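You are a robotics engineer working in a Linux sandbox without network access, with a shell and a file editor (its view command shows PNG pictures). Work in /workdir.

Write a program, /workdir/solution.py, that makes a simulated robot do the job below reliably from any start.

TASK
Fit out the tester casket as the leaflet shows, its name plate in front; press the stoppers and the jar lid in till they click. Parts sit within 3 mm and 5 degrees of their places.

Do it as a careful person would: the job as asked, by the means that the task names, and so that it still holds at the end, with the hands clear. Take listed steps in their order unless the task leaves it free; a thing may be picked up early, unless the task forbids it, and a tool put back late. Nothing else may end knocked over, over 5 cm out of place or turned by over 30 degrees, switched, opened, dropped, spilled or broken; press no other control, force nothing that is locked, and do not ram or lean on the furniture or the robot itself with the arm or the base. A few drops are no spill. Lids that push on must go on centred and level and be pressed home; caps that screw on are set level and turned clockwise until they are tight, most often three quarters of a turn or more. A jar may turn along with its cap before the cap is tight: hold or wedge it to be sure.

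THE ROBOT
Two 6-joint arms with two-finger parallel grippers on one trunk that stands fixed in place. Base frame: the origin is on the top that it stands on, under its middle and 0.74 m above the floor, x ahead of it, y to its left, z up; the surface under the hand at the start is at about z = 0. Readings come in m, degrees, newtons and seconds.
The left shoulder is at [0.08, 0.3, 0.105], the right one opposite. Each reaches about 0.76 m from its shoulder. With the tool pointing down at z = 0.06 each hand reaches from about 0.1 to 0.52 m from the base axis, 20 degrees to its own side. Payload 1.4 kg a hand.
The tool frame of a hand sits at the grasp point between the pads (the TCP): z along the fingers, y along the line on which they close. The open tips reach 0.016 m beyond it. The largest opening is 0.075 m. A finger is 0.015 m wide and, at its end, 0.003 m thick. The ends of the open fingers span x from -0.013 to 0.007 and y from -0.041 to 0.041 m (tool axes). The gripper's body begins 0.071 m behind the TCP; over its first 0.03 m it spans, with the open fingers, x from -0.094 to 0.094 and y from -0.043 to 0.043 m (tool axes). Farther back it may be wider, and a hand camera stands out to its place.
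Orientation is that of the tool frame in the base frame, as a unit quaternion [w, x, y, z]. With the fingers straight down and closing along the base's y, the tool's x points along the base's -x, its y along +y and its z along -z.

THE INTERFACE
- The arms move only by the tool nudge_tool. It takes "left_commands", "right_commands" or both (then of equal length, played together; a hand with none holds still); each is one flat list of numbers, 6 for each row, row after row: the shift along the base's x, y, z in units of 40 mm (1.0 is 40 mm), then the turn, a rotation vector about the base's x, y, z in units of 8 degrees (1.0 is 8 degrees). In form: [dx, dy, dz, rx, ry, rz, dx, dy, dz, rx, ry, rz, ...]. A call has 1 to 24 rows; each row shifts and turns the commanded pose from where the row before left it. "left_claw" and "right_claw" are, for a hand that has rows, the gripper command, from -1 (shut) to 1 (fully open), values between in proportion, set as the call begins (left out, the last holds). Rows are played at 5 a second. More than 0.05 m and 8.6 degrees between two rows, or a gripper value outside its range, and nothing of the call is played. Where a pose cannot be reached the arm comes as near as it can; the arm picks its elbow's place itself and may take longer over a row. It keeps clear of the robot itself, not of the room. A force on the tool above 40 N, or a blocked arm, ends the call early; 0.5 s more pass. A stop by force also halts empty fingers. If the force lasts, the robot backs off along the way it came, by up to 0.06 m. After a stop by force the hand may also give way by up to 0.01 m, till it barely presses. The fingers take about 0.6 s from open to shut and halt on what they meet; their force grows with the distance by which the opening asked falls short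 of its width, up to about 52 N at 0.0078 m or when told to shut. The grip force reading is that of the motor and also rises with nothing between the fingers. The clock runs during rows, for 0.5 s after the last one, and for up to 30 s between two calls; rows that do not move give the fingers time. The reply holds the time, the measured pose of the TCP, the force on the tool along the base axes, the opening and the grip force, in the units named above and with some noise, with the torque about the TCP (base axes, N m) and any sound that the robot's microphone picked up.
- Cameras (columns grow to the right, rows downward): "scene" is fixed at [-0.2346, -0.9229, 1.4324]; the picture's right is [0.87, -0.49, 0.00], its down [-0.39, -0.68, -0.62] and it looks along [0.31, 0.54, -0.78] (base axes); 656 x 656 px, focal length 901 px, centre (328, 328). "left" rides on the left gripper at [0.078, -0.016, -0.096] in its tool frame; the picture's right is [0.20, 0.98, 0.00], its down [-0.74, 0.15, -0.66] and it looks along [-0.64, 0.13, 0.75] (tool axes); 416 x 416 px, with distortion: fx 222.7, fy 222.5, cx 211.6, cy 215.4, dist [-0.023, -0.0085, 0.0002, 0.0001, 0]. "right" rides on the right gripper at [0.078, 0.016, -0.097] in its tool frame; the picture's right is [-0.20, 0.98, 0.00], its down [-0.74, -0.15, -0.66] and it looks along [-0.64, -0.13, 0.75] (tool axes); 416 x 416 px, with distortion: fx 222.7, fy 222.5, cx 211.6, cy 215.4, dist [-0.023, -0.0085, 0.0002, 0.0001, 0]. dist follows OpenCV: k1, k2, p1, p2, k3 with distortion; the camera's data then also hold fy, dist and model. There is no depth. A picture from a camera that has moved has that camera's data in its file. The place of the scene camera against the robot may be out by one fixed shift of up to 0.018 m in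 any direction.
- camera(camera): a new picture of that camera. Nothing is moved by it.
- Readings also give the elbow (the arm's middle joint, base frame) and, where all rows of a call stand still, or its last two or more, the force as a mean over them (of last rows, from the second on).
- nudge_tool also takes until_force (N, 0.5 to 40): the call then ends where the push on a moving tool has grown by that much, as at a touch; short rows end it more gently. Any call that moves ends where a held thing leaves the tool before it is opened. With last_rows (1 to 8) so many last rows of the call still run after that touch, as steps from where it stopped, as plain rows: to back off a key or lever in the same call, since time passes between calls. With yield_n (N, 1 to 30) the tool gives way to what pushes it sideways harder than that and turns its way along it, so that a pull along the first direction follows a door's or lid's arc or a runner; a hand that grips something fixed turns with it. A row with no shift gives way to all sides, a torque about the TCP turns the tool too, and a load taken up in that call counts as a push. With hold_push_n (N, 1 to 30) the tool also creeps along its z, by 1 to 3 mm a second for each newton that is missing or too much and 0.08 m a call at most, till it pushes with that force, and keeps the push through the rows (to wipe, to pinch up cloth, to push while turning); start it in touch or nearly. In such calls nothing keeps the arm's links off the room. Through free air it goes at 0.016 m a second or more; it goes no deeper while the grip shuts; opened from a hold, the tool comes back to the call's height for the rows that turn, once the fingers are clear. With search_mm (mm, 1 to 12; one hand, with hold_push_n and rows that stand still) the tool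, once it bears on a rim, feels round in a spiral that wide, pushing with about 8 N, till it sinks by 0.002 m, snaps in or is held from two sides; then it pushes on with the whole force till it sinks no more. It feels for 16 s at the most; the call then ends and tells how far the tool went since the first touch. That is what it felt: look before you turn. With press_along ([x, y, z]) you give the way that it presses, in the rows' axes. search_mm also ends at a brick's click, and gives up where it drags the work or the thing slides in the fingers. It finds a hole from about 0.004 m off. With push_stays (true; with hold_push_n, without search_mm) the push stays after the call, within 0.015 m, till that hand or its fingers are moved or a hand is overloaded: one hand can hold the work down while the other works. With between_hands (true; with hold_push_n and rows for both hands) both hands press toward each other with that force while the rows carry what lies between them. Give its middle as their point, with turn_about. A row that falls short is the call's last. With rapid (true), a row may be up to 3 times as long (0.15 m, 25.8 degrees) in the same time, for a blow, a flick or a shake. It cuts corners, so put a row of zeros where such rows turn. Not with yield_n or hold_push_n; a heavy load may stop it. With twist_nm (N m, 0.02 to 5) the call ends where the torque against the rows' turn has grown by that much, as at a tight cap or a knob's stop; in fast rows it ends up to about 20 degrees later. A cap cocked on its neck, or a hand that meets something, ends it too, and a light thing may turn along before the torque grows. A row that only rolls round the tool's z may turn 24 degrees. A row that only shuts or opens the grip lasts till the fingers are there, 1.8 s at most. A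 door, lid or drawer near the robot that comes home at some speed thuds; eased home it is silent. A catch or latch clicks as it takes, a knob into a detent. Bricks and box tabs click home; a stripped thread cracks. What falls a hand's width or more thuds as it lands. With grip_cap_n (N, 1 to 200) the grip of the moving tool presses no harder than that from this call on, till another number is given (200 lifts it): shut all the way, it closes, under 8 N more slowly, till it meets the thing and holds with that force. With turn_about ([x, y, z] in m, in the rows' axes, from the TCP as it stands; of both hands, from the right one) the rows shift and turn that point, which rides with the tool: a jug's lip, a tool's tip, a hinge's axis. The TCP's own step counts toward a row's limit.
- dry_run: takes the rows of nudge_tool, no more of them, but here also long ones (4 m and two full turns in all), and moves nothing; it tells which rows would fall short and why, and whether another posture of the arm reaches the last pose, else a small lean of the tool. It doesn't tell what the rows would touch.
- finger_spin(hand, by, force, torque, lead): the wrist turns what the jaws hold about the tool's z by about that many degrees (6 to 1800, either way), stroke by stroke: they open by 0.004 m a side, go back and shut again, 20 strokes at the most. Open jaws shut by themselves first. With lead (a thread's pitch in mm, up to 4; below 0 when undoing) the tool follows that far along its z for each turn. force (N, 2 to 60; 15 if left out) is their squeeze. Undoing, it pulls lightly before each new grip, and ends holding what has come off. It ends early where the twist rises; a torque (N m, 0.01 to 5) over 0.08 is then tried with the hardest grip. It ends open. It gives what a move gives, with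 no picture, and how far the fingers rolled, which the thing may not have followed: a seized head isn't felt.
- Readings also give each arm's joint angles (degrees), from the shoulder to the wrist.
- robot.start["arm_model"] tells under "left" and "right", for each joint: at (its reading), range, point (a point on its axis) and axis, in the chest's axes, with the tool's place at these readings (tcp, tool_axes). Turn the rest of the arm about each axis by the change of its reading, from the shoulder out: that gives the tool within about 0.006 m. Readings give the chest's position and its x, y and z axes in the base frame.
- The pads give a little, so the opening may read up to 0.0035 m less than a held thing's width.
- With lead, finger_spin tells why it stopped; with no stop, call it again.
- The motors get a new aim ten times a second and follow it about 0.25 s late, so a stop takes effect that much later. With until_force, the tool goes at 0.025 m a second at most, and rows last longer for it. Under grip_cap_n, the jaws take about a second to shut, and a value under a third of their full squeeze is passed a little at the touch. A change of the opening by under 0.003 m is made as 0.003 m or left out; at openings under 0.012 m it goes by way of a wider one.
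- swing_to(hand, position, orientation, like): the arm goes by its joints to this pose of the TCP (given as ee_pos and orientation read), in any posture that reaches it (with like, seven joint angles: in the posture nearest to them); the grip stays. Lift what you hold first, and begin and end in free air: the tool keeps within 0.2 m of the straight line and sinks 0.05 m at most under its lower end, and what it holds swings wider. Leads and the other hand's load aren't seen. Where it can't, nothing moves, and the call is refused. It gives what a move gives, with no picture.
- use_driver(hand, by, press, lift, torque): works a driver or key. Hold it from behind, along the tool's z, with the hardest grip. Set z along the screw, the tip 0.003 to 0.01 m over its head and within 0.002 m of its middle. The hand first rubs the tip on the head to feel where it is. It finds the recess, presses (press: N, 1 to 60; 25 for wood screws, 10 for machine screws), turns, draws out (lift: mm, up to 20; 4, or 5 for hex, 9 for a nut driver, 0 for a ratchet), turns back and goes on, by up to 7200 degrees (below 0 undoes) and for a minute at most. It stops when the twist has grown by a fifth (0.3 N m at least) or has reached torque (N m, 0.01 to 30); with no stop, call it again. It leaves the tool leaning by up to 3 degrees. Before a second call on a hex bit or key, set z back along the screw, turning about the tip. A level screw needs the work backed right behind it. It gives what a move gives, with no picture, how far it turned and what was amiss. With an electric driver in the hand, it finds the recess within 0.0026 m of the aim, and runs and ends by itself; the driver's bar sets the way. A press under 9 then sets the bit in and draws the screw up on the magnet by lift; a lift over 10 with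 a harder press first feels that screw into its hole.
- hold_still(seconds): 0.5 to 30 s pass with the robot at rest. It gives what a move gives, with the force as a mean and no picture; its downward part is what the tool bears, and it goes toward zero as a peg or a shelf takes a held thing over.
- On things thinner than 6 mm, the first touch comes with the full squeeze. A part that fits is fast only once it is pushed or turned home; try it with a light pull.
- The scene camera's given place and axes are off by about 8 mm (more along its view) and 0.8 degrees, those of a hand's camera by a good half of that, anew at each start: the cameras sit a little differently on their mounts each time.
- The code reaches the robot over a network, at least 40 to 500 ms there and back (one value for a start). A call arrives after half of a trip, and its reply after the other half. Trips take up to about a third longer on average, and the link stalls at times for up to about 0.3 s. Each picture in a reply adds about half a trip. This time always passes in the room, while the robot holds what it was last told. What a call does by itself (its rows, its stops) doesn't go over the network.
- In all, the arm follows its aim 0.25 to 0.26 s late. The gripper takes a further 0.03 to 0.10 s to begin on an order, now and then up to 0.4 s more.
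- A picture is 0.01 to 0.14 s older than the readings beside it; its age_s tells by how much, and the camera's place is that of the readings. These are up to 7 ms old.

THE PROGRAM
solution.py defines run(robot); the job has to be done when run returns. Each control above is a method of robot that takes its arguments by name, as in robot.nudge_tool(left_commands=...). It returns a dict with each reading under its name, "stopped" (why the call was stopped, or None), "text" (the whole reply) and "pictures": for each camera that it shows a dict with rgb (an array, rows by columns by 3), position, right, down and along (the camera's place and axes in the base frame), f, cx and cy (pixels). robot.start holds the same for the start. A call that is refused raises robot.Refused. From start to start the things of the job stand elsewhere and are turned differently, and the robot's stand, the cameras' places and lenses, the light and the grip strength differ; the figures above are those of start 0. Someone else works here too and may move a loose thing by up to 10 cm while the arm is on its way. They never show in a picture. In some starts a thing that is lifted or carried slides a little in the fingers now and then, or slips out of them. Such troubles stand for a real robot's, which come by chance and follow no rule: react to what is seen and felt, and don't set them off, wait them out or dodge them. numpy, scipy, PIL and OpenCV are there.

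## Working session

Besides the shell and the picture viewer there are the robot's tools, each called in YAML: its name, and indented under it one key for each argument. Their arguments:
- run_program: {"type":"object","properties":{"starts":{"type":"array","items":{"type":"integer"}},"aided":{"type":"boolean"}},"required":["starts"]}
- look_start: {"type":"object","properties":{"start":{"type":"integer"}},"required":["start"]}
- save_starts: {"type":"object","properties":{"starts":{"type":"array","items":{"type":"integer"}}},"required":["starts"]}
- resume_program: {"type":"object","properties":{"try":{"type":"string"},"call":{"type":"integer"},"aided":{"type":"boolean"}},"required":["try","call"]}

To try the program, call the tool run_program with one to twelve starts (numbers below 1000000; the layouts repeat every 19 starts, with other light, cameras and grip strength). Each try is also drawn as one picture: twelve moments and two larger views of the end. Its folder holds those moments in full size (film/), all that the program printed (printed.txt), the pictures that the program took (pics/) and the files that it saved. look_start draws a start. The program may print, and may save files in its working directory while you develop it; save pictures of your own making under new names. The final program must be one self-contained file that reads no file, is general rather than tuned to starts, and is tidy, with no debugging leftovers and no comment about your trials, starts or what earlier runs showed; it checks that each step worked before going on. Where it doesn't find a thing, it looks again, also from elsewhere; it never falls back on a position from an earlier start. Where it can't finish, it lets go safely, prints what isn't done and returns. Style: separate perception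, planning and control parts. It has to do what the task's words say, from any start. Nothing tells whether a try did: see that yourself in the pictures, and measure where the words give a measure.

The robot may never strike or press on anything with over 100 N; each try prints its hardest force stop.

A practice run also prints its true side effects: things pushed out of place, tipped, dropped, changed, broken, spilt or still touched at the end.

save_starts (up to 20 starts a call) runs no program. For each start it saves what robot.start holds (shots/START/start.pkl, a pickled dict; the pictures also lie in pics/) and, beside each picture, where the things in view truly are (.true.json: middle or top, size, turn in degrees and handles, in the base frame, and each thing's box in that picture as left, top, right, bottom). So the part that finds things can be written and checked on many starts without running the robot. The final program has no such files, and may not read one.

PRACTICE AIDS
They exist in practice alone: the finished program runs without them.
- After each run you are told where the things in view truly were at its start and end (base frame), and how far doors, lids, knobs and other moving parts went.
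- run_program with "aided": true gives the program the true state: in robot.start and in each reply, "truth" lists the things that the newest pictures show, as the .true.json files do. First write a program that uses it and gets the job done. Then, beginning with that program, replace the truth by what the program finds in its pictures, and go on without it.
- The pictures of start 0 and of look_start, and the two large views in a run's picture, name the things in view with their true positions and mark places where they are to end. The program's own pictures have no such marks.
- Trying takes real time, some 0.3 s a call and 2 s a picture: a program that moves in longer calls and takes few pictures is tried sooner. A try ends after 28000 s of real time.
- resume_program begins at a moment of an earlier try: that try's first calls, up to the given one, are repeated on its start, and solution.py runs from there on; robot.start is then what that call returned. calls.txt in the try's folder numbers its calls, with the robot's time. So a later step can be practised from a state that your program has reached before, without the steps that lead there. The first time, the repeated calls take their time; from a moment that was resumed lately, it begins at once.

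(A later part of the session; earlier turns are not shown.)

```bash
cd /workdir; cat src/n_rig.py
```

```text
# ======================================================================================
# Control: both arms, and looking about
# ======================================================================================


@dataclass
class Hold:
    """A thing in the hand. A grip is the tool's pose in the thing's frame."""

    move: Move
    closed_on: np.ndarray  # the grip as the fingers closed
    grip: np.ndarray  # the grip as last seen
    bumped: bool = False  # whether the thing has run into something, which may swing it between the pads

    @property
    def thing(self):
        return self.move.thing


class Rig:
    """The two arms and what is known. One arm works at a time; the other waits at its side."""

    PARKING = {side: shift(0.2, 0.46 * sign, 0.14) @ turn("z", 50 * sign) @ FINGERS_DOWN for side, sign in SIDES.items()}

    def __init__(self, robot):
        reply = robot.hold_still(seconds=0.5)
        tools = {side: read_tool(reply, side) for side in SIDES}
        linkages = {side: Linkage(base) for side, base in ARM_BASES.items()}
        mounts = {side: invert(tools[side]) @ View(robot.camera(camera=side)["pictures"][side]).pose for side in SIDES}
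        self.calibration = Calibration(linkages, mounts, {side: linkages[side].inverse(tools[side]) for side in SIDES})
        self.arms = {side: Arm(robot, side, self.calibration, reply) for side in SIDES}
        self.arm, self.hold = self.arms["left"], None
        self.bench = Bench()
        self.planner = Planner(self.calibration, self.bench)

    @property
    def reach(self):
        return self.planner.reaches[self.arm.side]

    @property
    def load(self):
        return Load.of(self.hold.thing, self.hold.grip) if self.hold else NO_LOAD

    @property
    def held_pose(self):
        return self.arm.tool @ invert(self.hold.grip)

    def obstacles(self, wary=False):
        return self.planner.obstacles(self.arm.side, self.hold and self.hold.thing, wary)

    def travel(self, angles):
        """Go to a posture by a clear way; while a thing is missing, high over the table if that can be done."""
        try:
            way = self.reach.route(self.arm.angles, angles, self.arm.opening, self.obstacles(bool(self.bench.missing)), self.load)
        except Stuck:
            way = self.reach.route(self.arm.angles, angles, self.arm.opening, self.obstacles(), self.load)
        self.arm.swing(way, pace=0.6 if self.hold else 1.0)

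    def hover(self, tool):
        """Travel to a pose from which fine moves are to start."""
        self.travel(self.reach.angles(tool))
        self.arm.pin()

    def can_pass(self, tools, opening, leaving_out):
        things = self.planner.obstacles(self.arm.side, leaving_out)
        return np.isfinite(self.reach.risk(np.array([tools]), opening, things, least=-MM)[0])

    def park(self):
        self.travel(self.reach.angles(self.PARKING[self.arm.side]))

    def use(self, side):
        if side != self.arm.side:
            self.park()
            self.arm = self.arms[side]

    def look(self):
        view = self.arm.look()
        if self.hold:
            self.hold.thing.pose = self.held_pose
        return view


class Lookout:
    """Moves the cameras to find and measure things, and calibrates the arms on the casket."""

    SURVEY = np.array([(0.3, 0.05), (0.5, 0.08), (0.35, 0.3), (0.55, 0.3), (0.45, 0.5), (0.2, 0.5), (0.22, 0.2), (0.1, 0.08)])
    AROUND = np.array([(0, 0), (0.07, 0.07), (-0.07, 0.07), (-0.07, -0.07), (0.07, -0.07)])
    NEAR, FAR = (0.18, 0.21), (0.28, 0.34)

    def __init__(self, rig):
        self.rig, self.bench, self.calibration = rig, rig.bench, rig.calibration
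        self.landmark, self.random = None, np.random.default_rng(0)

    def look_at(self, spot, distances, unlike=(), scatter=0.0):
        """A view of a spot on the table: steep, or from a posture unlike the given ones. None if there is none."""
        rig, target = self.rig, np.r_[spot, 0.025]
        opening = rig.arm.opening if rig.hold else Arm.WIDEST
        angles, eyes = rig.reach.vantages(target, distances, opening, rig.obstacles(wary=True), rig.load)
        costs = (np.arccos(unit(eyes - target)[:, 2]) / DEG - 100 * np.linalg.norm(eyes - target, axis=1)
                 + 0.05 * np.abs(angles - rig.arm.angles).max(1) + scatter * self.random.normal(size=len(eyes)))
        if len(unlike):
            costs = -np.linalg.norm((angles[:, None] - unlike) * [1, 1, 1, 1, 1.5, 0.6], axis=-1).min(1)
        for index in np.argsort(costs)[:3]:
            with contextlib.suppress(Stuck):
                rig.travel(angles[index])
                if not rig.hold:
                    rig.arm.grip(opening)
                view = rig.look()
                if view.table_colour is None:
                    view.table_colour = table_colour([view])
                return view
        return None

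    def survey(self, scatter=0.0):
        """Views of the working arm's half of the table."""
        spots = self.SURVEY * [1, SIDES[self.rig.arm.side]] + 0.003 * scatter * self.random.normal(size=self.SURVEY.shape)
        views = self._look_round(spots, self.FAR, scatter)
        self.rig.arm.table_colour = table_colour(views)
        return views

    def both_sides(self):
        """Work with each arm in turn, the one that is out first."""
        for side in sorted(SIDES, key=lambda side: side != self.rig.arm.side):
            self.rig.use(side)
            yield side

    def refresh(self, views):
        """Bring earlier views up to what is now known of the arms and the light."""
        for view in views:
            view.pose, view.table_colour = self.calibration.camera(view.posture), self.rig.arms[view.posture.side].table_colour
        return views

    def _sight_fingers(self, view):
        bare, edges = copy.copy(view), both_fingers(FINGER_EDGES, self.rig.arm.opening)
        bare.clear = np.ones_like(view.clear)
        fit = locate(bare, lambda _: edges, self.rig.arm.tool, self.calibration.uncertainty(view.posture, None))
        fit = refine(bare, lambda _: edges, fit.pose, spread(3, 3, 3, 2, 2, 2))
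        note("fingers", fit.support)  # DEV
        if fit.support > 0.7:
            self.calibration.observe(view.posture, None, invert(view.pose) @ fit.pose, fit.information)
            view.pose = self.calibration.camera(view.posture)

    def _take_bearing(self, view, before):
        """Calibrate on the casket in the view. Where it is not as it was, it becomes a new landmark."""
        calibration, posture, fit = self.calibration, view.posture, NO_FIT
        contents = [part for part in self.bench.parts if part.place is not None]
        others = [thing for thing in self.bench.besides(self.bench.casket) if thing.place is None] + self.bench.stands
        if self.landmark is not None:
            expected = calibration.place(self.landmark)
            model = casket_model(view, facing_like(expected, before), contents, others)
            fit = free_fit(view, model, expected, calibration.uncertainty(posture, self.landmark))
        if fit.support < 0.8 or fit.count < 120:
            fit = max(fit, spot_casket(view, before, contents, others), key=lambda fit: fit.support * (fit.count >= 120))
        note("sight", posture.side, fit.support, fit.count)  # DEV
        if fit.support < 0.72 or fit.count < 120:
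            return False
        seen = invert(view.pose) @ fit.pose
        note("surprise", calibration.surprise(posture, self.landmark, seen, fit.information)) if self.landmark is not None else 0  # DEV
        if self.landmark is None or calibration.surprise(posture, self.landmark, seen, fit.information) > 7:
            self.landmark = calibration.add_landmark(fit.pose)
        calibration.observe(posture, self.landmark, seen, fit.information)
        self.bench.move_casket(facing_like(calibration.place(self.landmark), before))
        return True

    def find_casket(self):
        """Look for the casket with the working arm, first round where it was."""
        before = self.bench.casket.pose
        spots = np.vstack([([0.38, 0] if before is None else before[:2, 3]) + self.AROUND,
                           self.SURVEY * [1, SIDES[self.rig.arm.side]]])
        self.bench.move_casket(None)
        for spot in spots:
            view = self.look_at(spot, self.FAR)
            if view and self._take_bearing(view, before):
                return
        self.bench.move_casket(before)
        raise Trouble("the casket was not found")

    def calibrate(self, count=6):
        """Look at the casket from postures that are as unlike as may be; gives the views of it where it now is."""
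        self.find_casket()
        views, postures = [], []
        while len(views) < count and len(postures) < 3 * count:
            spot, landmark = self.bench.casket.pose[:2, 3], self.landmark
            view = self.look_at(spot, self.NEAR, np.array(postures)) or self.look_at(spot, self.FAR, np.array(postures))
            if view is None:
                break
            if len(postures) % 3 == 0:
                self._sight_fingers(view)
            postures.append(view.posture.angles)
            if self._take_bearing(view, self.bench.casket.pose):
                views.append(view)
            else:
                self.find_casket()
            if self.landmark is not landmark:
                views.clear()
        return views

    def face_plate(self, views):
        """Turn the casket's frame so that the name plate is on its -y side, looking further if the views leave doubt."""
        casket, postures = self.bench.casket, []
        for _ in range(8):
            evidence = plate_evidence(self.refresh(views), casket, self.bench.known)
            if abs(evidence) > 0.5:
                return self.bench.move_casket(casket.pose @ turn("z", 180 * (evidence < 0)))
            views = views + list(filter(None, [self.look_at(casket.pose[:2, 3], self.FAR, np.array(postures))]))
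            postures.append(self.rig.arm.angles)
        raise Trouble("the name plate was not seen")

    def get_bearings(self):
        """Calibrate both arms, and find all things."""
        views, close = [], {}
        for _ in self.both_sides():
            seen = self.calibrate()
            close.setdefault(self.landmark[0], []).extend(seen)
            views += self.survey()
        self.bench.find(self.refresh(views))
        self.face_plate(close[self.landmark[0]])
        self.search(self.bench.missing, fallen=False)

    def _look_round(self, spots, distances, scatter=0.0):
        return list(filter(None, [self.look_at(spot, distances, scatter=scatter) for spot in spots]))

    def _find_fallen(self, thing, views, middle, reach):
        """Look in the views for a part that may lie anyhow, and go closer to make sure of it."""
        others = self.bench.known + self.bench.stands
        for score, guess in fallen_guesses(views, thing, others, middle, reach)[:2]:
            if score < 0.3:
                break
            self.rig.use(self.rig.arm.side if self.rig.hold or abs(guess.middle[1]) < 0.08 else "left" if guess.middle[1] > 0 else "right")
            close = self._look_round(guess.middle[:2] + 0.3 * self.AROUND, self.NEAR, scatter=12)
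            for score, guess in fallen_guesses(close, thing, others, guess.middle[:2], 0.03)[:1]:
                if score > 0.5:
                    thing.pose, thing.stance, thing.fallen = guess.pose, invert(shift(guess.middle * [1, 1, 0])) @ guess.pose, True
                    return

    def search(self, things, fallen=True):
        """Look all over the table for those of the things that are missing, from other places each time."""
        for _ in range(2):
            if any(thing.pose is None for thing in things):
                views = [view for _ in self.both_sides() for view in self.survey(scatter=10)]
                self.bench.find(views)
                for thing in [thing for thing in things if thing.pose is None and fallen][:2]:
                    self._find_fallen(thing, views, np.array([0.3, 0]), 0.6)

    def find_again(self, thing):
        """Find a thing that is not where it was."""
        note("LOST", thing.name, thing.pose[:3, 3])  # DEV
        if thing is self.bench.casket:
            return self.find_casket()
        spot, thing.pose, thing.place = thing.middle[:2], None, None
        views = self._look_round(spot + self.AROUND, self.FAR)
        self.bench.find(views, toppled=True)
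        if thing.pose is None:
            self._find_fallen(thing, views, spot, 0.2)
        self.search([thing])
        note("FOUND", thing.name, thing.pose is not None and thing.middle, thing.pose is not None and thing.pose[:3, 2], thing.fallen)  # DEV

    def _fit(self, view, thing, slack, twist):
        fit = measure(view, thing, self.bench.known + self.bench.stands, slack, twist)
        note("measure", thing.name, fit.support, fit.tint, fit.count, (fit.pose - thing.pose)[:3, 3] / MM, to_twist(invert(thing.pose) @ fit.pose)[3:] / DEG)  # DEV
        if fit.holds and thing is self.bench.casket:
            self.bench.move_casket(fit.pose)
        elif fit.holds:
            thing.pose, thing.place = fit.pose, None if thing.place is None else invert(self.bench.casket.pose) @ fit.pose
        return fit

    def measure(self, view, thing, slack, twist):
        """Correct the thing's pose from the view, if it shows there."""
        return self._fit(view, thing, slack, twist).holds

    def unseen(self, parts):
        """Those of the parts that are not in the casket as believed; it looks from other places while there is doubt."""
        evidence, view = dict.fromkeys(parts, 0.0), self.rig.look()
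        for looks in range(1, 5):
            if view and self.measure(view, self.bench.casket, 2, 1):
                for part in parts:
                    gain = presence(part, self._fit(view, part, 1.2, 2))
                    evidence[part] = gain if gain > 0.15 else evidence[part] + gain
            elif looks == 2:
                self.find_casket()
            parts = [part for part in parts if evidence[part] < 0.15]
            if not parts or looks == 4:
                break
            view = self.look_at(parts[looks % len(parts)].middle[:2], self.NEAR, scatter=4 * looks)
        return [part for part in parts if evidence[part] < -0.1]

    def measure_grip(self, view):
        """Correct the grip from the view."""
        hold, tool = self.rig.hold, self.rig.arm.tool
        thing, pinch = hold.thing, hold.move.grasp.pinch
        thing.pose = tool @ invert(hold.closed_on)
        fit = measure_held(view, thing, self.bench.known, pinch, 6 if hold.bumped else 0.4)
        note("grip", thing.name, fit.support, fit.tint, fit.count, to_twist(invert(pinch) @ invert(fit.pose) @ thing.pose @ pinch) / np.repeat([MM, DEG], 3))  # DEV
        thing.pose, hold.grip = fit.pose, invert(fit.pose) @ tool
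```

```bash
cd /workdir; cat src/g_plan.py src/m_arm.py
```

```text
# ======================================================================================
# Planning: clearances and paths
# ======================================================================================


class Trouble(Exception):
    """A step did not work out."""


class Stuck(Trouble):
    """There is no plan for a step as things stand."""


def gaps(points, radii, things):
    """For each set of balls (sets by balls by 3), its gap to each of the things and to the table."""
    flat, sizes = points.reshape(-1, 3), np.tile(radii, len(points))
    result = np.full((len(things), len(points)), 0.03)
    for row, thing in zip(result, things):
        middle, reach = thing.middle, thing.shape.radius + 0.03
        near = np.flatnonzero(np.abs(flat[:, 0] - middle[0]) < reach + sizes)
        near = near[np.linalg.norm(flat[near] - middle, axis=1) < reach + sizes[near]]
        np.minimum.at(row, near // len(radii), thing.shape.distance(apply(invert(thing.pose), flat[near])) - sizes[near])
    return np.c_[result.T, (points[..., 2] - np.where(radii > 0, radii, -6 * MM)).min(1)]


@dataclass
class Load:
    """A held thing in the tool's frame: points on its skin, and its axis that has to stay near upright."""

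    points: np.ndarray = field(default_factory=lambda: np.zeros((0, 3)))
    up: np.ndarray = None

    @classmethod
    def of(cls, thing, grip):
        """The load of a thing in whose frame the tool has the pose grip."""
        return cls(apply(invert(grip), thing.shape.skin), grip[2, :3] if thing.shape in (CASKET, JAR) and thing.stance is UPRIGHT else None)


NO_LOAD = Load()


class Reach:
    """What one arm can do among the things, without moving it."""

    def __init__(self, side, calibration):
        self.side, self.calibration, self.linkage = side, calibration, calibration.linkages[side]

    def angles(self, tools):
        return self.calibration.angles(self.side, tools)

    def tools(self, angles):
        return self.calibration.tool(Posture(self.side, angles))

    def clearance(self, angles, opening, things, load=NO_LOAD):
        """For each posture, the gaps of the hand, the arm and its load: to each thing, the table and the robot itself.

        The robot refuses a pose that meets its pole by the readings, whatever the true gap is.
        """
        tools, (upper, fore, wrist, root) = self.tools(angles), self.linkage.links(angles)
        lens = self.calibration.mount(self.side)[:3, 3] + [0.006, 0, -0.008]
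        skin = np.vstack([both_fingers(FINGER_SKIN, opening), load.points])
        balls = np.vstack([HAND_BALLS, np.r_[lens, 0.021]])
        hand = apply(tools, balls[:, :3])
        forearm = np.stack([wrist[:, :3, 3] + share * (fore - wrist)[:, :3, 3] for share in (0, 0.25, 0.5)], 1)
        gap = gaps(np.concatenate([apply(tools, skin), hand, forearm], 1),
                   np.r_[np.zeros(len(skin)), balls[:, 3], 0.045, 0.04, 0.04], things)
        own = apply(invert(upper), hand)
        own[..., 2] -= np.clip(own[..., 2], 0, self.linkage.UPPER)
        as_read = apply(root, balls[:, :3] + self.linkage.HAND)
        return np.c_[gap, (np.linalg.norm(own, axis=-1) - balls[:, 3] - 0.046).min(1),
                     (np.linalg.norm(as_read[..., :2], axis=-1) - balls[:, 3] - 0.052).min(1)]

    def risk(self, tools, opening, things, load=NO_LOAD, least=2 * MM):
        """A cost for each row of tool poses that the hand has to pass; infinite where it cannot."""
        angles = self.angles(tools)
        margin = self.linkage.margin(angles).min(1)
        good = np.flatnonzero(margin > 2.5)
        cost = np.full(len(tools), np.inf)
        if len(good):
            gap = self.clearance(angles[good].reshape(-1, 6), opening, things, load).reshape(len(good), -1).min(1)
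            cost[good] = np.where(gap > least, 2 * np.exp(-gap / 0.005), np.inf) + 1.5 * np.exp(-margin[good] / 5)
        return cost

    def vantages(self, target, distances, opening, things, load=NO_LOAD):
        """Postures that put the target in the clear part of the picture, and the camera's places in them."""
        pitch, side, roll = np.meshgrid((-55, -40, -25, -10, 5, 20), (-30, -15, 0, 15, 30), np.arange(-100, 101, 25))
        turns = turn("z", heading(target - self.linkage.base)) @ turn("y", pitch) @ turn("x", side) @ turn("z", roll)
        turns, mount = (turns @ FINGERS_DOWN).reshape(-1, 4, 4), self.calibration.mount(self.side)
        tools = np.vstack([shift(target) @ turns @ shift(-apply(mount, distance * unit(np.array([0, -0.38, 1]))))
                           for distance in distances])
        tools = tools[self.risk(tools[:, None], opening, things, load, least=0.016) < 0.7]
        return self.angles(tools), apply(tools, mount[:3, 3])

    def _vias(self, start, goal):
        """Postures over both ends and over the way between them, with the hand's pitch kept as far as may be."""
        random = np.random.default_rng(0)
        lifts = np.array([(6, 0), (12, 4), (20, 10), (30, 22), (18, -6), (35, 10), (45, 35)])
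        lifts = np.vstack([lifts, lifts, random.uniform((2, -10), (45, 35), (70, 2))])
        shares = np.r_[np.zeros(7), np.ones(7), random.choice([0, 0, 0.5, 1, 1], 70)]
        vias = start + shares[:, None] * (goal - start) + lifts @ [[0, -1, 0, 1, 0, 0], [0, 0, 1, -1, 0, 0]]
        vias[14:] += random.normal(size=(70, 6)) * [20, 0, 0, 4, 8, 20]
        hubs = [(swing, *bend, *wrist) for swing in np.linspace(start[0], goal[0], 3) for wrist in (start[4:], goal[4:])
                for bend in ((0, 100, 78), (-12, 105, 65), (15, 80, 75), (0, 90, 55))]
        return np.clip(np.vstack([vias, hubs]), self.linkage.LOW + 3, self.linkage.HIGH - 3)

    def route(self, start, goal, opening, things, load=NO_LOAD):
        """Corners in joint space of a way that keeps clear of the things."""
        ends = self.tools(np.array([start, goal]))[:, :3, 3]
        room = self.clearance(np.array([start, goal]), opening, things, load)

        def shortfall(path):
            tools = self.tools(path)
            away = np.linalg.norm(tools[:, None, :3, 3] - ends, axis=-1)
            wanted = np.minimum(0.016, (room - 0.3 * np.abs(room) - MM + 0.25 * away[..., None]).min(1))
            tipped = -1 if load.up is None else 0.1 * (np.cos(22 * DEG) - tools[:, 2, :3] @ load.up)
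            return np.maximum((wanted - self.clearance(path, opening, things, load)).max(1), tipped)

        vias = self._vias(start, goal)
        corners = np.vstack([start, goal, vias[shortfall(vias) <= 0]])
        costs = 10 + np.linalg.norm((corners[:, None] - corners) * [1, 1, 1, 0.6, 0.6, 0.4], axis=-1)
        checked = set()
        while len(checked) < 400:
            lengths, previous = dijkstra(costs, indices=1, return_predecessors=True)
            if np.isinf(lengths[0]):
                break
            way = [0]
            while way[-1] != 1:
                way.append(previous[way[-1]])
            leg = next((leg for leg in zip(way, way[1:]) if leg not in checked), None)
            if leg is None:
                return corners[way[1:]]
            first, last = corners[list(leg)]
            short = shortfall(np.linspace(first, last, int(np.abs(last - first).max() / 1.5) + 2)).max()
            if short > 0:
                costs[leg] = costs[leg[::-1]] = costs[leg] + (3e4 * short if short < 0.007 else np.inf)
            checked |= {leg, leg[::-1]}
        raise Stuck(f"no clear way for the {self.side} arm")
# ======================================================================================
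# Control: one arm
# ======================================================================================


def read_tool(reply, side):
    tool = shift(reply[f"{side}_ee_pos"])
    tool[:3, :3] = Rotation.from_quat(np.roll(reply[f"{side}_orientation"], -1)).as_matrix()
    return tool


class Arm:
    """Plays paths of the true tool as rows, leading each joint by what friction and load hold it back."""

    LAG = np.array([0.28, 0.65, 0.62, 0.45, 0.45, 0.42])
    STIFFNESS = np.array([80, 80, 80, 10, 10, 10]) * DEG  # N m a degree
    WIDEST = 0.075

    def __init__(self, robot, side, calibration, reply):
        self.robot, self.side, self.calibration, self.reply = robot, side, calibration, reply
        self.linkage = calibration.linkages[side]
        self.angles = self.linkage.inverse(read_tool(reply, side))
        self.aim = self.commanded = self.angles
        self.play, self.asked_opening = np.zeros(6), self.WIDEST
        self.force, self.force_point = 0.0, np.zeros(3)  # the upward force that the tool is to bear, and where
        self.sounds = []
        self.table_colour = None

    def reading(self, name):
        return np.asarray(self.reply[f"{self.side}_{name}"], float)

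    def _torques(self, angles):
        return self.linkage.torques(angles, self.force * UP, apply(self.linkage.forward(angles), self.force_point))

    @property
    def posture(self):
        return Posture(self.side, self.angles, self.play, self._torques(self.angles))

    @property
    def tool(self):
        return self.calibration.tool(self.posture)

    @property
    def opening(self):
        return float(self.reading("grip_width"))

    def clicked(self, since):
        return any(word in sound for sound in self.sounds[since:] for word in ("snap", "click"))

    def _moved_to(self, angles):
        self.play = np.clip(self.play + (angles - self.angles) / 0.2, -1, 1)
        self.angles = angles

    def _take(self, reply):
        self.reply = reply
        self.sounds.append(reply.get("heard") or "")
        self._moved_to(self.linkage.inverse(read_tool(reply, self.side)))

    def _rows(self, commands):
        poses = self.linkage.forward(np.vstack([self.commanded, commands]))
        turns = Rotation.from_matrix(poses[1:, :3, :3] @ np.swapaxes(poses[:-1, :3, :3], 1, 2)).as_rotvec()
        return np.c_[np.diff(poses[:, :3, 3], axis=0) / 0.04, turns / (8 * DEG)]

    def send(self, aims, rest=2, **options):
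        """Command joint angles row by row, with rows of rest after them."""
        commands = np.clip(aims - self._torques(aims) / self.STIFFNESS, self.linkage.LOW + 0.5, self.linkage.HIGH - 0.5)
        commands[:, 2] = np.maximum(commands[:, 2], self.linkage.CRANK + 6)
        lengths = np.linalg.norm(self._rows(commands).reshape(-1, 2, 3), axis=-1) / [1.1, 1.0]
        starts = np.vstack([self.commanded, commands])
        rows = np.vstack([np.linspace(start, end, int(length) + 2)[1:]
                          for start, end, length in zip(starts, commands, lengths.max(1))] + [commands[-1]] * rest)
        for first in range(0, len(rows), 24):
            part = rows[first:first + 24]
            reply = self.robot.nudge_tool(**{f"{self.side}_commands": self._rows(part).ravel().tolist()}, **options)
            fault = reply["stopped"] or next((f"{key}: {reply[key]}" for key in reply if "out of reach" in key), None)
            for aim in () if fault else part - commands[-1] + aims[-1]:
                self._moved_to(np.clip(self.angles, aim - self.LAG, aim + self.LAG))
            self._take(reply)
            self.aim, self.commanded = aims[-1], part[-1]
            if fault:
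                self.aim = self.commanded = self.angles
                self.pin()
                raise Trouble(f"the {self.side} arm was stopped ({fault})")

    def pin(self):
        """Give the commanded pose outright; after a stop, or many steps, the robot's own is no longer the same."""
        tool = self.linkage.forward(self.commanded)
        with contextlib.suppress(self.robot.Refused):
            self._take(self.robot.swing_to(hand=self.side, position=tool[:3, 3].tolist(),
                                           orientation=np.roll(Rotation.from_matrix(tool[:3, :3]).as_quat(), 1).tolist(),
                                           like=self.reading("joint angles").tolist()))

    def _led(self, path):
        """Aims that draw the joints along a path of joint angles."""
        lead, aims = np.clip(self.aim - self.angles, -self.LAG, self.LAG), []
        for step, angles in zip(np.diff(np.vstack([self.angles, path]), axis=0), path):
            lead = np.clip(lead + 5 * step, -self.LAG, self.LAG)
            aims.append(angles + lead)
        return np.array(aims)

    def swing(self, corners, pace=1.0):
        """Go straight by the joints from corner to corner."""
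        path = [self.angles]
        for corner in corners:
            poses = self.linkage.forward(np.linspace(path[-1], corner, 11))
            steps = to_twist(invert(poses[:-1]) @ poses[1:]).reshape(-1, 2, 3)
            count = int(10 * (np.linalg.norm(steps, axis=-1) / [0.034, 6.5 * DEG]).max() / pace) + 1
            path += list(np.linspace(path[-1], corner, count + 1)[1:]) + [corner]
        self.send(self._led(np.array(path[1:])), rest=1)

    def follow(self, tools):
        """Go through true poses of the tool, one a row."""
        plain = self.calibration.angles(self.side, tools)
        if self.linkage.margin(plain).min() < -4:
            raise Trouble(f"the {self.side} arm cannot reach there")
        plays, play = [], self.play
        for step in np.diff(np.vstack([self.angles, plain]), axis=0):
            play = np.clip(play + step / 0.4, -1, 1)
            plays.append(play)
        self.send(self._led(self.calibration.angles(self.side, tools, np.array(plays), self._torques(plain))))

    def glide(self, tool, stride=0.008):
        """Go along the straight line."""
        step = to_twist(invert(self.tool) @ tool)
        count = int(max(np.linalg.norm(step[:3]) / stride, np.linalg.norm(step[3:]) / (4 * DEG))) + 1
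        self.follow(between(self.tool, tool, count))

    def settle(self, tool, point=np.zeros(3), tolerance=0.8 * MM):
        """Glide to a pose in free air, and again while a point (in the tool's frame) stays off its place."""
        for _ in range(4):
            self.glide(tool)
            if np.linalg.norm(apply(self.tool, point) - apply(tool, point)) < tolerance:
                break

    def relax(self):
        """Stop pushing on anything."""
        self.force = 0.0
        self.send(self.angles[None], rest=1)

    def grip(self, opening):
        if abs(opening - self.asked_opening) > MM:
            self.asked_opening = opening
            self.send(self.aim[None], rest=1, **{f"{self.side}_claw": 2 * opening / self.WIDEST - 1})

    def look(self):
        view = View(self.robot.camera(camera=self.side)["pictures"][self.side])
        self._moved_to(self.linkage.inverse(view.pose @ invert(self.calibration.mounts[self.side])))
        view.posture, view.table_colour = self.posture, self.table_colour
        view.pose = self.calibration.camera(view.posture)
        view.cover_hand(self.tool, self.opening)
        return view
```

```bash
cd /workdir; cat src/e_bench.py src/b_shapes.py
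```

```text
# ======================================================================================
# Perception: measuring a thing whose place is roughly known
# ======================================================================================


def lying(radius, height):
    return at(0, 0, radius) @ turn("y", -90) @ at(0, 0, -height / 2)


UPRIGHT = np.eye(4)
IN_DIVIDER_RACK, IN_STOPPER_RACK, IN_CASKET = at(0, 0, 7), at(0, 0, 9), upwards(FLOOR)
LYING_STOPPER, LYING_DECANTER = lying(9, 36), lying(17.5, 50)
LYING_FUNNEL = at(0, 0, 11.5) @ turn("y", -105) @ at(0, 0, -24)

# Ranges of hue, saturation and value, in a picture that is balanced on the table's colour.
TABLE_COLOUR = np.array([1.08, 1.05, 0.87])
PAINTS = {
    "red": ((-14, 11), (0.5, 2), (0.35, 9)), "green": ((100, 175), (0.2, 2), (0.2, 9)),
    "blue": ((200, 246), (0.25, 2), (0.2, 9)), "purple": ((250, 305), (0.18, 2), (0.2, 9)),
    "yellow": ((37, 62), (0.58, 2), (0.45, 9)), "white": ((-180, 400), (-1, 0.125), (0.62, 9)),
    "gold": ((35, 64), (0.5, 2), (0.4, 9)), "copper": ((14, 33), (0.48, 2), (0.35, 9)),
    "dark": ((-180, 400), (-1, 2), (-1, 0.47)), "rosewood": ((-25, 21), (0.25, 0.75), (0.1, 1.3)),
    "wood": ((22, 42), (0.33, 0.7), (0.25, 9)), "pale": ((33, 46), (0.3, 0.58), (0.6, 9)),
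}
COLOURS = ("red", "green", "blue", "purple", "yellow", "white")


def rings(*circles):
    """Points round circles that are given as (radius, z) in mm."""
    return np.array([(radius * np.cos(angle), radius * np.sin(angle), z)
                     for radius, z in circles for angle in np.arange(45, 405, 45) * DEG]).reshape(-1, 3) * MM


def lattice(xs, ys, zs):
    return np.array(list(itertools.product(xs, ys, zs)), float) * MM


# Points just inside a part that show its paint (None is the colour in its name).
MARKS = {
    LONG_DIVIDER: [("pale", lattice(range(-78, 79, 12), [0], [29.5]))],
    SHORT_DIVIDER: [("pale", lattice(range(-39, 40, 6), [0], [29.5]))],
    DECANTER: [(None, np.vstack([lattice((-14, 0, 14), (-14, 0, 14), (4, 23, 42)), rings((7, 53), (7.5, 61))]))],
    JAR: [("dark", rings((5, 54), (11, 54)))],
    FUNNEL: [("copper", np.vstack([rings((15, 2), (9, 13), (3, 25)), lattice([0], [0], range(30, 55, 3))]))],
    LID: [("white", rings((15, 8.5), (9, 10), (3.5, 22)))],
    STOPPER: [("gold", rings((6.5, 13.5), (6.5, 23), (2.5, 31))), ("white", rings((2.5, 3)))],
}


def flattened(frame):
    return on_table(frame[0, 3], frame[1, 3], heading(frame[:3, 0]))


@dataclass(eq=False)
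class Thing:
    """Something on the table. Its stance is its pose against its spot on the table's plane."""

    name: str
    shape: Shape
    pose: np.ndarray = None  # None while it has not been found
    stance: np.ndarray = field(default_factory=lambda: UPRIGHT)
    place: np.ndarray = None  # its pose against the casket, once it is in there
    fallen: bool = False  # whether it came to rest by itself, so that its stance is known but roughly
    misses: tuple = ()  # the poses of the tool in which taking it came to nothing

    @property
    def spot(self):
        return flattened(self.pose @ invert(self.stance))

    @property
    def middle(self):
        return apply(self.pose, self.shape.middle)


def in_front(view, thing, others):
    """Those of the others that may stand between the camera and the thing."""
    way, result = thing.middle - view.eye, []
    for other in others:
        share = np.clip((other.middle - view.eye) @ way / (way @ way), 0, 1)
        miss = np.linalg.norm(other.middle - view.eye - share * way)
        if other is not thing and miss < other.shape.radius + thing.shape.radius:
            result.append(other)
    return result


def unhidden(view, points, others):
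    """Which of the points lie in the clear part of the picture, with none of the others before them."""
    seen = view.lookup(view.clear, view.project(points))
    for other in others:
        local = invert(other.pose)
        seen[seen] = ~crossed(other.shape.blocks, apply(local, view.eye), apply(local, points[seen]), -0.5 * MM)
    return seen


def model_of(view, thing, others):
    """A function from the thing's pose to its edge points that can be seen in the view."""
    others = in_front(view, thing, others)

    def model(pose):
        edges = thing.shape.edges(apply(invert(pose), view.eye))
        return edges[unhidden(view, apply(pose, edges[:, :3]), others)]

    return model


def painted(view, paint):
    """How well each pixel has the paint; what the light has burnt out counts as white."""
    balanced = (view.smooth / view.table_colour * TABLE_COLOUR).astype(np.float32)
    balanced[view.smooth.min(2) > 232] = 2.0
    hue, saturation, value = cv2.split(cv2.cvtColor(balanced, cv2.COLOR_RGB2HSV))
    match = np.ones_like(hue)
    for level, (low, high), soft in zip((wrap(hue - 145) + 145, saturation, value), PAINTS[paint], (4, 0.05, 0.1)):
        match *= np.clip(0.5 + np.minimum(level - low, high - level) / soft, 0, 1)
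    return match


def marks_of(thing):
    return [(paint or thing.name.split()[0], points) for paint, points in MARKS.get(thing.shape, ())]


def tint_of(view, thing, others):
    """A function from poses near the thing's own to the share of its visible marks that show their paint."""
    marks = [(painted(view, paint), points[unhidden(view, apply(thing.pose, points), in_front(view, thing, others))])
             for paint, points in marks_of(thing)]

    def tint(poses):
        total = sum(view.lookup(paint, view.project(apply(poses, points))).sum(-1) for paint, points in marks)
        return (total + 0.5) / (sum(len(points) for _, points in marks) + 1)

    return tint


def measure(view, thing, others, slack=3.0, twist=3.0):
    """Fit a thing at rest that may be some mm (slack) and degrees (twist) from where it is believed.

    A decanter's round neck fits however it is turned, so with 5 degrees of doubt or more all its turns are tried.
    """
    lean = 1.5 if thing.fallen else 0.3
    doubt = carried(spread(slack, slack, 0.8, lean, lean, twist), invert(thing.stance))
    yaws = (0, 22.5, 45, -22.5) if thing.shape is DECANTER and thing.stance is UPRIGHT and twist >= 5 else (0,)
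    model, tint = model_of(view, thing, others), tint_of(view, thing, others)
    fits = [locate(view, model, thing.spot @ turn("z", yaw) @ thing.stance, doubt, tint) for yaw in yaws]
    return max(fits, key=lambda fit: fit.merit + 0.04 * (fit is fits[0]))


def presence(part, fit):
    """Above 0 if a fit shows the part in the casket, below 0 if its empty place. The jar is as dark as that, so its edges tell."""
    least_tint = {DECANTER: 0.2, STOPPER: 0.5, LID: 0.72}.get(part.shape, 0.35)
    return min(1, fit.count / 40) * (fit.support - 0.55 if part.shape is JAR else fit.tint - least_tint)


def measure_held(view, thing, others, pinch, swing):
    """Fit a thing that is pinched at that frame of its own and may have swung by some degrees; a round neck also swivels."""
    doubt = carried(spread(1.5, 0.5, 0.7, 0.4, swing, 0.7), pinch) + spread(0, 0, 0, 0, 0, 3 * (thing.shape is DECANTER))
    return locate(view, model_of(view, thing, others), thing.pose, doubt, tint_of(view, thing, others))
# ======================================================================================
# Geometry: the shapes of the parts and of the hand (sizes in mm)
# ======================================================================================


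def stroke(*corners, step=2.5):
    """Edge points (place and direction) along the lines from corner to corner."""
    points = []
    for start, end in zip(np.array(corners[:-1], float), np.array(corners[1:], float)):
        length = np.linalg.norm(end - start)
        trim = min(0.3, 2.0 / length)
        shares = np.linspace(trim, 1 - trim, max(1, int(length / step)))[:, None]
        points.append(np.c_[(start + shares * (end - start)) * MM, np.tile(unit(end - start), (len(shares), 1))])
    return np.vstack(points)


def rectangle(half_x, half_y, z):
    return [(sx * half_x, sy * half_y, z) for sx, sy in ((1, 1), (-1, 1), (-1, -1), (1, -1), (1, 1))]


def box_edges(half_x, half_y, height, step=2.5):
    foot, top = rectangle(half_x, half_y, 0), rectangle(half_x, half_y, height)
    return np.vstack([stroke(*corners, step=step) for corners in [foot, top, *zip(foot[:4], top)]])


def block(half_x, half_y, bottom, top, x=0.0, y=0.0, rounding=0.0):
    return np.array([x, y, (bottom + top) / 2, half_x, half_y, (top - bottom) / 2, rounding]) * MM


def drum(radius, bottom, top):
    return block(radius, radius, bottom, top, rounding=radius)


def passages(blocks, eye, rays, margin):
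    """At what multiples of itself each ray from the eye enters and leaves each of the blocks."""
    slopes = 1 / (rays + 1e-9)[:, None]
    middle, half = (blocks[:, :3] - eye) * slopes, np.abs((blocks[:, 3:6] + margin) * slopes)
    return (middle - half).max(-1), (middle + half).min(-1)


def crossed(blocks, eye, points, margin):
    """Whether the sight lines from the eye to the points pass through any of the blocks."""
    enter, leave = passages(blocks, eye, points - eye, margin)
    return ((enter < leave) & (enter < 1) & (leave > 0)).any(1)


class Shape:
    """A solid that stands on z = 0: blocks that cover it, and the edges that a picture shows of it.

    A turned part has a profile of (radius, z), from the bottom up and over the top inwards;
    creases are the corners of the profile that show as rings even where they are no outline.
    With a bevel, the lines are the edges of the first block, rounded by that radius, and show only as outlines.
    """

    def __init__(self, blocks, lines=np.zeros((0, 6)), profile=(), creases=(), bevel=0.0):
        self.blocks, self.lines, self.bevel = np.array(blocks), lines, bevel * MM
        self.profile, self.creases = np.array(profile, float).reshape(-1, 2) * MM, creases
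        signs = np.array(list(itertools.product((-1, 1), repeat=3)))
        self.corners = (self.blocks[:, None, :3] + self.blocks[:, None, 3:6] * signs).reshape(-1, 3)
        self.middle = (self.corners.min(0) + self.corners.max(0)) / 2
        self.radius = np.linalg.norm(self.corners - self.middle, axis=1).max()
        grid = np.array(list(itertools.product(np.linspace(-1, 1, 5), (-1, 0, 1), (-1, 1))))
        skin = (self.blocks[:, None, :3] + self.blocks[:, None, 3:6] * grid).reshape(-1, 3)
        self.skin = skin[self.distance(skin) < 1.5 * MM]

    def distance(self, points):
        """How far points (in the shape's frame) are outside it."""
        beyond = np.abs(points[..., None, :] - self.blocks[:, :3]) - self.blocks[:, 3:6]
        x, y, z = beyond[..., 0] + self.blocks[:, 6], beyond[..., 1] + self.blocks[:, 6], beyond[..., 2]
        flat = np.hypot(np.maximum(x, 0), np.maximum(y, 0)) + np.minimum(np.maximum(x, y), 0) - self.blocks[:, 6]
        return (np.hypot(np.maximum(flat, 0), np.maximum(z, 0)) + np.minimum(np.maximum(flat, z), 0)).min(-1)

    def edges(self, eye):
        """The edge points that can be seen from the eye (in the shape's frame)."""
        edges = np.vstack([self._bevelled(eye) if self.bevel else self.lines, *self._outline(eye)])
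        square = self.blocks[self.blocks[:, 6] < self.blocks[:, 3] / 2]
        end_on = np.abs((edges[:, 3:] * unit(edges[:, :3] - eye)).sum(1)) > 0.97
        hidden = end_on | crossed(square, eye, edges[:, :3], -0.9 * MM)
        if len(self.profile):
            steps = np.array([1.5, 3, 5, 8, 12, 17, 24, 34])[:, None, None] * MM
            probes = edges[:, :3] + steps * unit(eye - edges[:, :3])
            outer = self.profile[:self.profile[:, 1].argmax() + 1]
            radii = np.interp(probes[..., 2], outer[:, 1], outer[:, 0], left=0, right=0)
            hidden |= (np.hypot(probes[..., 0], probes[..., 1]) < radii - 0.25 * MM).any(0)
        return edges[~hidden]

    def _bevelled(self, eye):
        points, along = self.lines[:, :3], self.lines[:, 3:]
        outward = np.sign(points - self.blocks[0, :3]) * (np.abs(along) < 0.5)
        across = unit(np.cross(along, points - eye))
        share = (across * outward).sum(1, keepdims=True)
        return np.c_[points + self.bevel * (across * np.sign(share) - outward), along][np.abs(share[:, 0]) > 0.95]

    def _outline(self, eye):
        away, towards = np.hypot(eye[0], eye[1]) + 1e-9, np.arctan2(eye[1], eye[0])

        def facing(index, angles):
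            (r0, z0), (r1, z1) = self.profile[index:index + 2]
            return (z1 - z0) * (away * np.cos(angles - towards) - r0) - (r1 - r0) * (eye[2] - z0) > 0

        for index, ((r0, z0), (r1, z1)) in enumerate(zip(self.profile[:-1], self.profile[1:])):
            cosine = (r0 + (r1 - r0) * (eye[2] - z0) / (z1 - z0)) / away if z1 > z0 else 2
            for angle in towards + np.arccos(cosine) * np.array([1, -1]) if abs(cosine) < 1 else ():
                outward = np.array([np.cos(angle), np.sin(angle), 0])
                yield stroke((r0 * outward + z0 * UP) / MM, (r1 * outward + z1 * UP) / MM, step=1.5)
            if index:
                angles = np.linspace(0, 2 * np.pi, int(r0 / (0.25 * MM)), endpoint=False)
                below, above = facing(index - 1, angles), facing(index, angles)
                angles = angles[below | above if index in self.creases else below != above]
                cos, sin = np.cos(angles), np.sin(angles)
                yield np.c_[r0 * cos, r0 * sin, z0 + 0 * cos, -sin, cos, 0 * cos]


def panel(half_length, slots=()):
    """A divider, with slots in its top edge."""
    stops = [-half_length] + [slot + side * 2.35 for slot in slots for side in (-1, 1)] + [half_length]
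    lines = [stroke((-half_length, y, 0), (half_length, y, 0), step=4) for y in (-2, 2)]
    lines += [stroke((x, y, 0), (x, y, 30), step=6) for x in (-half_length, half_length) for y in (-2, 2)]
    lines += [stroke((x0, y, 30), (x1, y, 30)) for x0, x1 in zip(stops[::2], stops[1::2]) for y in (-2, 2)]
    lines += [stroke((x, -2.6, 30), (x, 2.6, 30), step=1) for x in stops]
    return Shape([block(half_length, 2, 0, 30)], np.vstack(lines))


FLOOR, RIM = 10.5 * MM, 41 * MM
CASKET = Shape([block(93, 51, 0, 11)] + [block(93, 5.5, 0, 41, y=y) for y in (-45.5, 45.5)]
               + [block(5.5, 51, 0, 41, x=x) for x in (-87.5, 87.5)],
               np.vstack([box_edges(93, 51, 41, step=3.5), stroke(*rectangle(82, 40, 41), step=3.5)]))
LONG_DIVIDER, SHORT_DIVIDER = panel(85.5, (-42, 0, 42)), panel(43.5)
DECANTER = Shape([block(17.5, 17.5, 0, 45, rounding=2), drum(11.5, 45, 49), drum(9.5, 49, 63)],
                 box_edges(16.8, 16.8, 44.5, step=2),
                 [(11.7, 46), (9, 49), (9, 60), (9.6, 61), (9.6, 63), (5.8, 63), (5.5, 58)], creases=(5,), bevel=1.5)
JAR = Shape([drum(17.5, 0, 56)], profile=[(0, 0), (17.7, 0), (17.7, 55), (15.8, 55), (15.8, 45)], creases=(3,))
FUNNEL = Shape([drum(17.5, 0, 8), drum(14, 8, 16), drum(9, 16, 26), drum(4, 26, 56)],
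               profile=[(0, 0), (17.7, 0), (17.7, 3), (4, 27.5), (2.7, 55.7), (0, 55.7)], creases=(4,))
LID = Shape([drum(17.5, 0, 13), drum(6, 13, 27)],
            profile=[(0, 8), (17.6, 8), (17.6, 9), (6, 13), (6, 24.2), (4, 26.2), (0, 26.7)])
STOPPER = Shape([drum(5.5, 0, 11.5), drum(9, 11.5, 26), drum(7, 26, 32), drum(3, 32, 38.5)],
                profile=[(0, 0), (3.9, 0), (5.3, 2), (5.3, 11.4), (8.4, 11.4), (8.4, 25), (6.5, 29.5), (2.3, 34.5),
                         (0.5, 38.5)], creases=(3,))

CELLS = {name: upwards(FLOOR) @ at(x, y, 0) for name, x, y in (
    ("funnel", 63, -21), ("jar", 63, 21), ("blue decanter", 21, 21), ("green decanter", -21, 21), ("red decanter", -63, 21),
    ("white decanter", 21, -21), ("yellow decanter", -21, -21), ("purple decanter", -63, -21))}

DIVIDER_RACK = Shape([block(104, 60, 0, 18)], box_edges(104, 60, 18, step=5))
STOPPER_RACK = Shape([block(126, 19, 0, 20)], box_edges(126, 19, 20, step=5))
LEAFLET = Shape([block(80 - 0.29 * low, 215, low, high, x=80 + 0.29 * low)
                 for low, high in itertools.pairwise((0, 20, 50, 90, 140, 200, 270))],
                stroke((60, 212, 104), (0, 212, 0), (0, -212, 0), (60, -212, 104), step=5))
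ARM_FOOT = Shape([block(38, 102, 0, 6), drum(42, 0, 130)])
POLE = Shape([drum(56, 0, 60), drum(30, 60, 200)])

# Room that a hand has to keep out of: round the robot's own parts, and where things may be that are not found yet.
ROUND_FOOT = Shape([block(52, 116, 0, 42, rounding=20), drum(50, 0, 150)])
ROUND_POLE = Shape([drum(58, 0, 60), drum(52, 60, 400)])
ROUND_PARKED_ARM = Shape([drum(70, 0, 480), block(150, 90, 110, 480, x=130)])
OVER_TABLE = Shape([block(450, 700, 0, 66, x=300)])
BEFORE_LEAFLET = Shape([block(200, 420, 0, 400, x=650)])
BACK_WALL = Shape([block(50, 800, 0, 800, x=750)])

# Cuts through a finger: z, the x of its heel, and the y of its inner and outer face less half the opening.
FINGER_CUTS = np.array([(15.5, -3.5, -0.15, 2.4), (-14, -29.8, 0.6, 7.6), (-29, -46, 1.4, 13.9), (-42, -68, 2.2, 19.4),
                        (-51, -98, 2.8, 24.5), (-68, -98, 3.5, 25)])
FINGER_FRONT = 6.4
FINGER_CORNERS = np.array([[(x, y, z) for x in (heel, FINGER_FRONT) for y in (inner, outer)]
                           for z, heel, inner, outer in FINGER_CUTS])
FINGER_EDGES = np.vstack([stroke(*FINGER_CORNERS[:2, 0], step=2), stroke(*FINGER_CORNERS[:4, 3], step=2)])
FINGER_SKIN = np.vstack([FINGER_CORNERS[0] * MM] + [
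    stroke(*(share * FINGER_CORNERS[:, face] + (1 - share) * FINGER_CORNERS[:, face + 2]), step=step)[:, :3]
    for face in (0, 1) for share, step in ((0, 7), (0.35, 12), (0.7, 12), (1, 7))])
HAND_BODY = Shape([block(54, 62, -100, -66, x=-44)])
HAND_BALLS = np.array([(x, y, -84, 19) for x in (-80, -44, -8) for y in (-40, 0, 40)]
                      + [(-44, 0, -115, 32), (-44, 0, -145, 32), (-44, 0, -175, 40), (10, 0, -120, 12),
                         (35, 0, -116, 16), (60, 0, -112, 20)]) * MM


def both_fingers(points, opening):
    """Points (or edge points) of one finger, laid out for both in the tool's frame."""
    points = points + np.eye(points.shape[-1])[1] * opening / 2
    return np.concatenate([points, points * np.tile([1, -1, 1], points.shape[-1] // 3)])
```

```bash
cd /workdir; cat dev/mc.py dev/sm.py dev/fl.py dev/devrun.py dev/drops.py build.py; ls runs | tail -30; df -h /workdir | tail -1; free -m
```

```text
"""mc.py name stance [n] : can the planner bring a part that lies at random spots to its goal"""
import sys,glob,time;sys.path[:0]=['/workdir','/workdir/dev']
import numpy as np,devrun,core as C
from core import at,turn
class R: pass
def rest(shape,tilt):
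    p=turn('y',tilt)@C.shift(-shape.middle);return C.upwards(-C.apply(p,C.hull_of(shape))[:,2].min())@p
name,tilt=sys.argv[1],float(sys.argv[2]);n=int(sys.argv[3]);rng=np.random.default_rng(1);res=[];t0=time.time()
runs=['022_start9','022_start10','022_start11','022_start12','023_start17','021_start7']
for k in range(n):
    run=runs[k%6]
    L=[l for l in open(f'/workdir/runs/{run}/log.txt') if ' STEP ' in l and l.split(' STEP ')[1].startswith(name)][0]
    job,_=devrun.restore(vars(C),R(),'%s/state%04d.pkl'%(run,int(L.split()[0])))
    step=next(s for s in C.STEPS if str(s).startswith(name));th=job.bench.loose(step.part)[0];goal=job._goal(step)
    while True:
        spot=C.on_table(rng.uniform(.1,.45),rng.uniform(-.35,.35),rng.uniform(0,360));th.stance=rest(th.shape,tilt);th.pose=spot@th.stance;th.fallen=True
        if min(C.footprint_gap(th,o) for o in job.bench.besides(th)+job.bench.stands)>.004: break
    seq=[];xy=th.middle[:2].round(2)
    try:
        for i in range(6):
            m=job.planner.plan(th,goal,step.mouth+.02,i>0);seq.append('%d/%s'%(m.grasp.tilt,'G' if m.stance is None else '%d'%C.tilt_of(m.stance)))
            if m.stance is None: break
            th.stance,th.fallen=C.settled(m.stance),False;th.pose=m.end@C.invert(m.stance)@th.stance
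    except C.Stuck: seq.append('STUCK')
    res.append(seq[-1].endswith('G'));print(xy,' '.join(seq),end=' | ')
print('\n==',name,tilt,sum(res),'of',n,'%.0fs'%(time.time()-t0))
"""sm.py NNN : one short summary per start of a run"""
import sys,glob,re
for d in sorted(sum([glob.glob(f'/workdir/runs/{a}_start*') for a in sys.argv[1:]],[])):
    try: L=open(d+'/log.txt').read().splitlines()
    except Exception: continue
    steps=[l for l in L if ' STEP ' in l];bad=[re.sub(r'TROUBLE ','',l)[:70] for l in L if 'TROUBLE' in l or 'LOST' in l]
    if not steps: continue
    c=lambda s:sum(s in l for l in L)
    print(d.split('/')[-1],'steps',len(steps),'snap',sum(l.endswith('snap') for l in L),'early',sum(l.endswith('snap') and ' sound ' in l for l in L),'enter',c(' entered '),'stops',c(' set down '),'slot',c(' slot '),steps[-1].split('(')[-1],'|','; '.join(bad)[:600])
"""helpers: load(run, a, b) -> (job state before call a, views between the calls) with the current core"""
import sys,os,glob,time;sys.path[:0]=['/workdir','/workdir/dev']
import numpy as np,rec,devrun,core as C
from show import grid,crop
np.set_printoptions(precision=2,suppress=True,linewidth=200)
C.note=lambda *a:print(' '.join(map(devrun.fmt,a)))
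import functools
Replay=functools.lru_cache(1)(rec.Replay)
def load(run,a,b,state=None):
    r=Replay(run);st=sorted(p for p in glob.glob(f'/workdir/runs/{run}/state*.pkl') if int(p[-8:-4])<=(state or a))[-1]
    job,_=devrun.restore(vars(C),r,st.split('/runs/')[1]);views=[];truth=None
    for i in range(1,b+1):
        n,kw,rep=r.log[i];truth=rep.get('truth') or truth
        if n=='camera' and i>=a:
            r.n=i-1;arm=job.rig.arms[kw['camera']];arm.force=0;v=arm.look();v.n=i;views.append(v)
        elif i>=a-8 and n!='camera':
            for arm in job.rig.arms.values(): arm._take(rep)
    return job,views,truth
def draw(views,thing,others,n=4,size=220):
    return [crop(v,[(v.project(C.apply(thing.pose,C.model_of(v,thing,others)(thing.pose)[:,:3])),(0,255,0))],size,str(v.n)) for v in C.best_views(views,thing,others,n)]
import numpy as np,time,traceback,pickle,sys,types,io,rec
def fmt(x):
    if isinstance(x,(float,np.floating)): return '%.2f'%x
    if isinstance(x,(np.ndarray,list)):
        x=np.asarray(x,float);return '['+' '.join(('%.3f' if np.abs(x).max()<.8 and x.size<4 else '%.1f')%v for v in x.ravel())+']'
    return str(x)
class P(pickle.Pickler):
    def persistent_id(s,o): return s.ids.get(id(o))
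class U(pickle.Unpickler):
    def persistent_load(s,k): return s.objs[k]
    def find_class(s,m,n): return s.G[n] if n in s.G and isinstance(s.G[n],type) else super().find_class(m,n)
def shared(G,r):
    d={k:v for k,v in G.items() if type(v).__name__=='Shape' or (isinstance(v,np.ndarray) and v.shape==(4,4))};d['robot']=r
    d.update({k:v for k,v in G.items() if isinstance(v,type) and v.__module__==G['__name__']})
    return d
def dump(G,r,job,name):
    with open(name,'wb') as f:
        p=P(f);p.ids={id(v):k for k,v in shared(G,r).items()};p.dump((job,r.n))
def restore(G,r,path):
    u=U(open('/workdir/runs/'+path,'rb'));u.G=G;u.objs=shared(G,r);return u.load()
def wrap(G,args):
    real=G['run']
    def run(robot):
        r=rec.Rec(robot);log=open('log.txt','w');t0=time.process_time();last=[]
        def note(*a):
            if a[0]=='STEP':
                dump(G,r,a[-1],'state%04d.pkl'%r.n);a=a[:-1]
            s='%d %s'%(r.n,' '.join(map(fmt,a)))
            if a[0]=='STEP': s+=' (t %.0f cpu %.0f)'%(r.time,time.process_time()-t0)
            if a[0] in('grip','in','measure','FOUND') and r.truth and r.start.get('truth'):
                nm=a[1].split(' in ')[0];m=[t for t in r.truth if t['name'].endswith(nm)]
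                if len(m)==1 or nm=='stopper': s+=' |T '+';'.join('%s %d %d'%(fmt(t['centre']),t['yaw'],t['tilt']) for t in m if len(m)==1 or t['centre'][2]>.03)
            log.write(s+'\n');log.flush()
            if a[0] in('LOST','TROUBLE','FOUND','DROP'): last.append(s)
        G['note']=note
        if 'drop' in args:
            import drops;drops.install(G,r,note)
        try:
            if args and args[0].endswith('.pkl'):
                job,r.n=restore(G,r,args[0]);exec(open('/workdir/dev/resume.py').read(),G,dict(job=job,args=args[1:],r=r))
            else: real(r)
        except Exception as e:
            log.write(traceback.format_exc());print('EXC',r.n,repr(e)[:300],[f.name+':%d'%f.lineno for f in traceback.extract_tb(e.__traceback__)][2:])
        for s in last[:3]: print(s[:110])
        print('calls',r.n,'t %.0f cpu %.0f'%(r.time,time.process_time()-t0));log.close()
    return run
"""practice only: open the hand part way through some carries, to test the recovery"""
import numpy as np
def install(G,r,note):
    rng=np.random.default_rng(int(abs(r.start['left_ee_pos'][0])*1e5+abs(r.start['right_ee_pos'][2])*1e6));carry=G['Hands'].carry
    left={'decanter':2,'stopper':1,'funnel':1,'lid':1}
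    def dropping(self,pose):
        rig=self.rig;kind=rig.hold.thing.name.split()[-1]
        if left.get(kind) and rng.random()<{'decanter':.4,'stopper':.2}.get(kind,.6):
            left[kind]-=1;goal=rig.reach.angles(pose@rig.hold.grip)
            way=np.vstack([rig.arm.angles,rig.reach.route(rig.arm.angles,goal,rig.arm.opening,rig.obstacles(),rig.load)])
            s=rng.uniform(.15,.9)*(len(way)-1);k=int(s);rig.arm.swing(np.vstack([way[1:k+1],way[k]+(s-k)*(way[k+1]-way[k])]),pace=.6)
            note('DROP',rig.hold.thing.name,rig.held_pose[:3,3]);rig.arm.grip(rig.hold.move.opening);rig.arm.grip(0)
            raise G['Trouble']('test drop')
        return carry(self,pose)
    G['Hands'].carry=dropping
import glob,sys
txt='\n\n'.join(open(f).read().rstrip()+'\n' for f in sorted(glob.glob('/workdir/src/*.py')))
open('/workdir/core.py','w').write(txt)
if 'final' in sys.argv:
    import re
    out=''.join(l for l in txt.splitlines(True) if not l.rstrip().endswith('# DEV'))
    out=re.sub(r'\n{4,}','\n\n\n',out)
else:
    # development build: the same code plus logging and recording
    out=txt+'\n\nimport sys;sys.path.insert(0,"/workdir/dev")\nimport devrun\nrun=devrun.wrap(globals(),%r)\n'%(sys.argv[1:],)
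open('/workdir/solution.py','w').write(out)
025_start103
025_start104
025_start105
025_start106
025_start107
025_start108
025_start109
025_start110
026_start111
026_start112
026_start113
026_start114
026_start115
026_start116
026_start117
026_start118
026_start119
026_start128
027_start115
027_start119
027_start129
027_start130
027_start131
027_start132
027_start133
027_start134
027_start135
027_start136
027_start137
027_start138
/dev/vda        252G  8.4G   73G  11% /
               total        used        free      shared  buff/cache   available
Mem:            3984         323        3706          13         157        3660
Swap:              0           0           0
```

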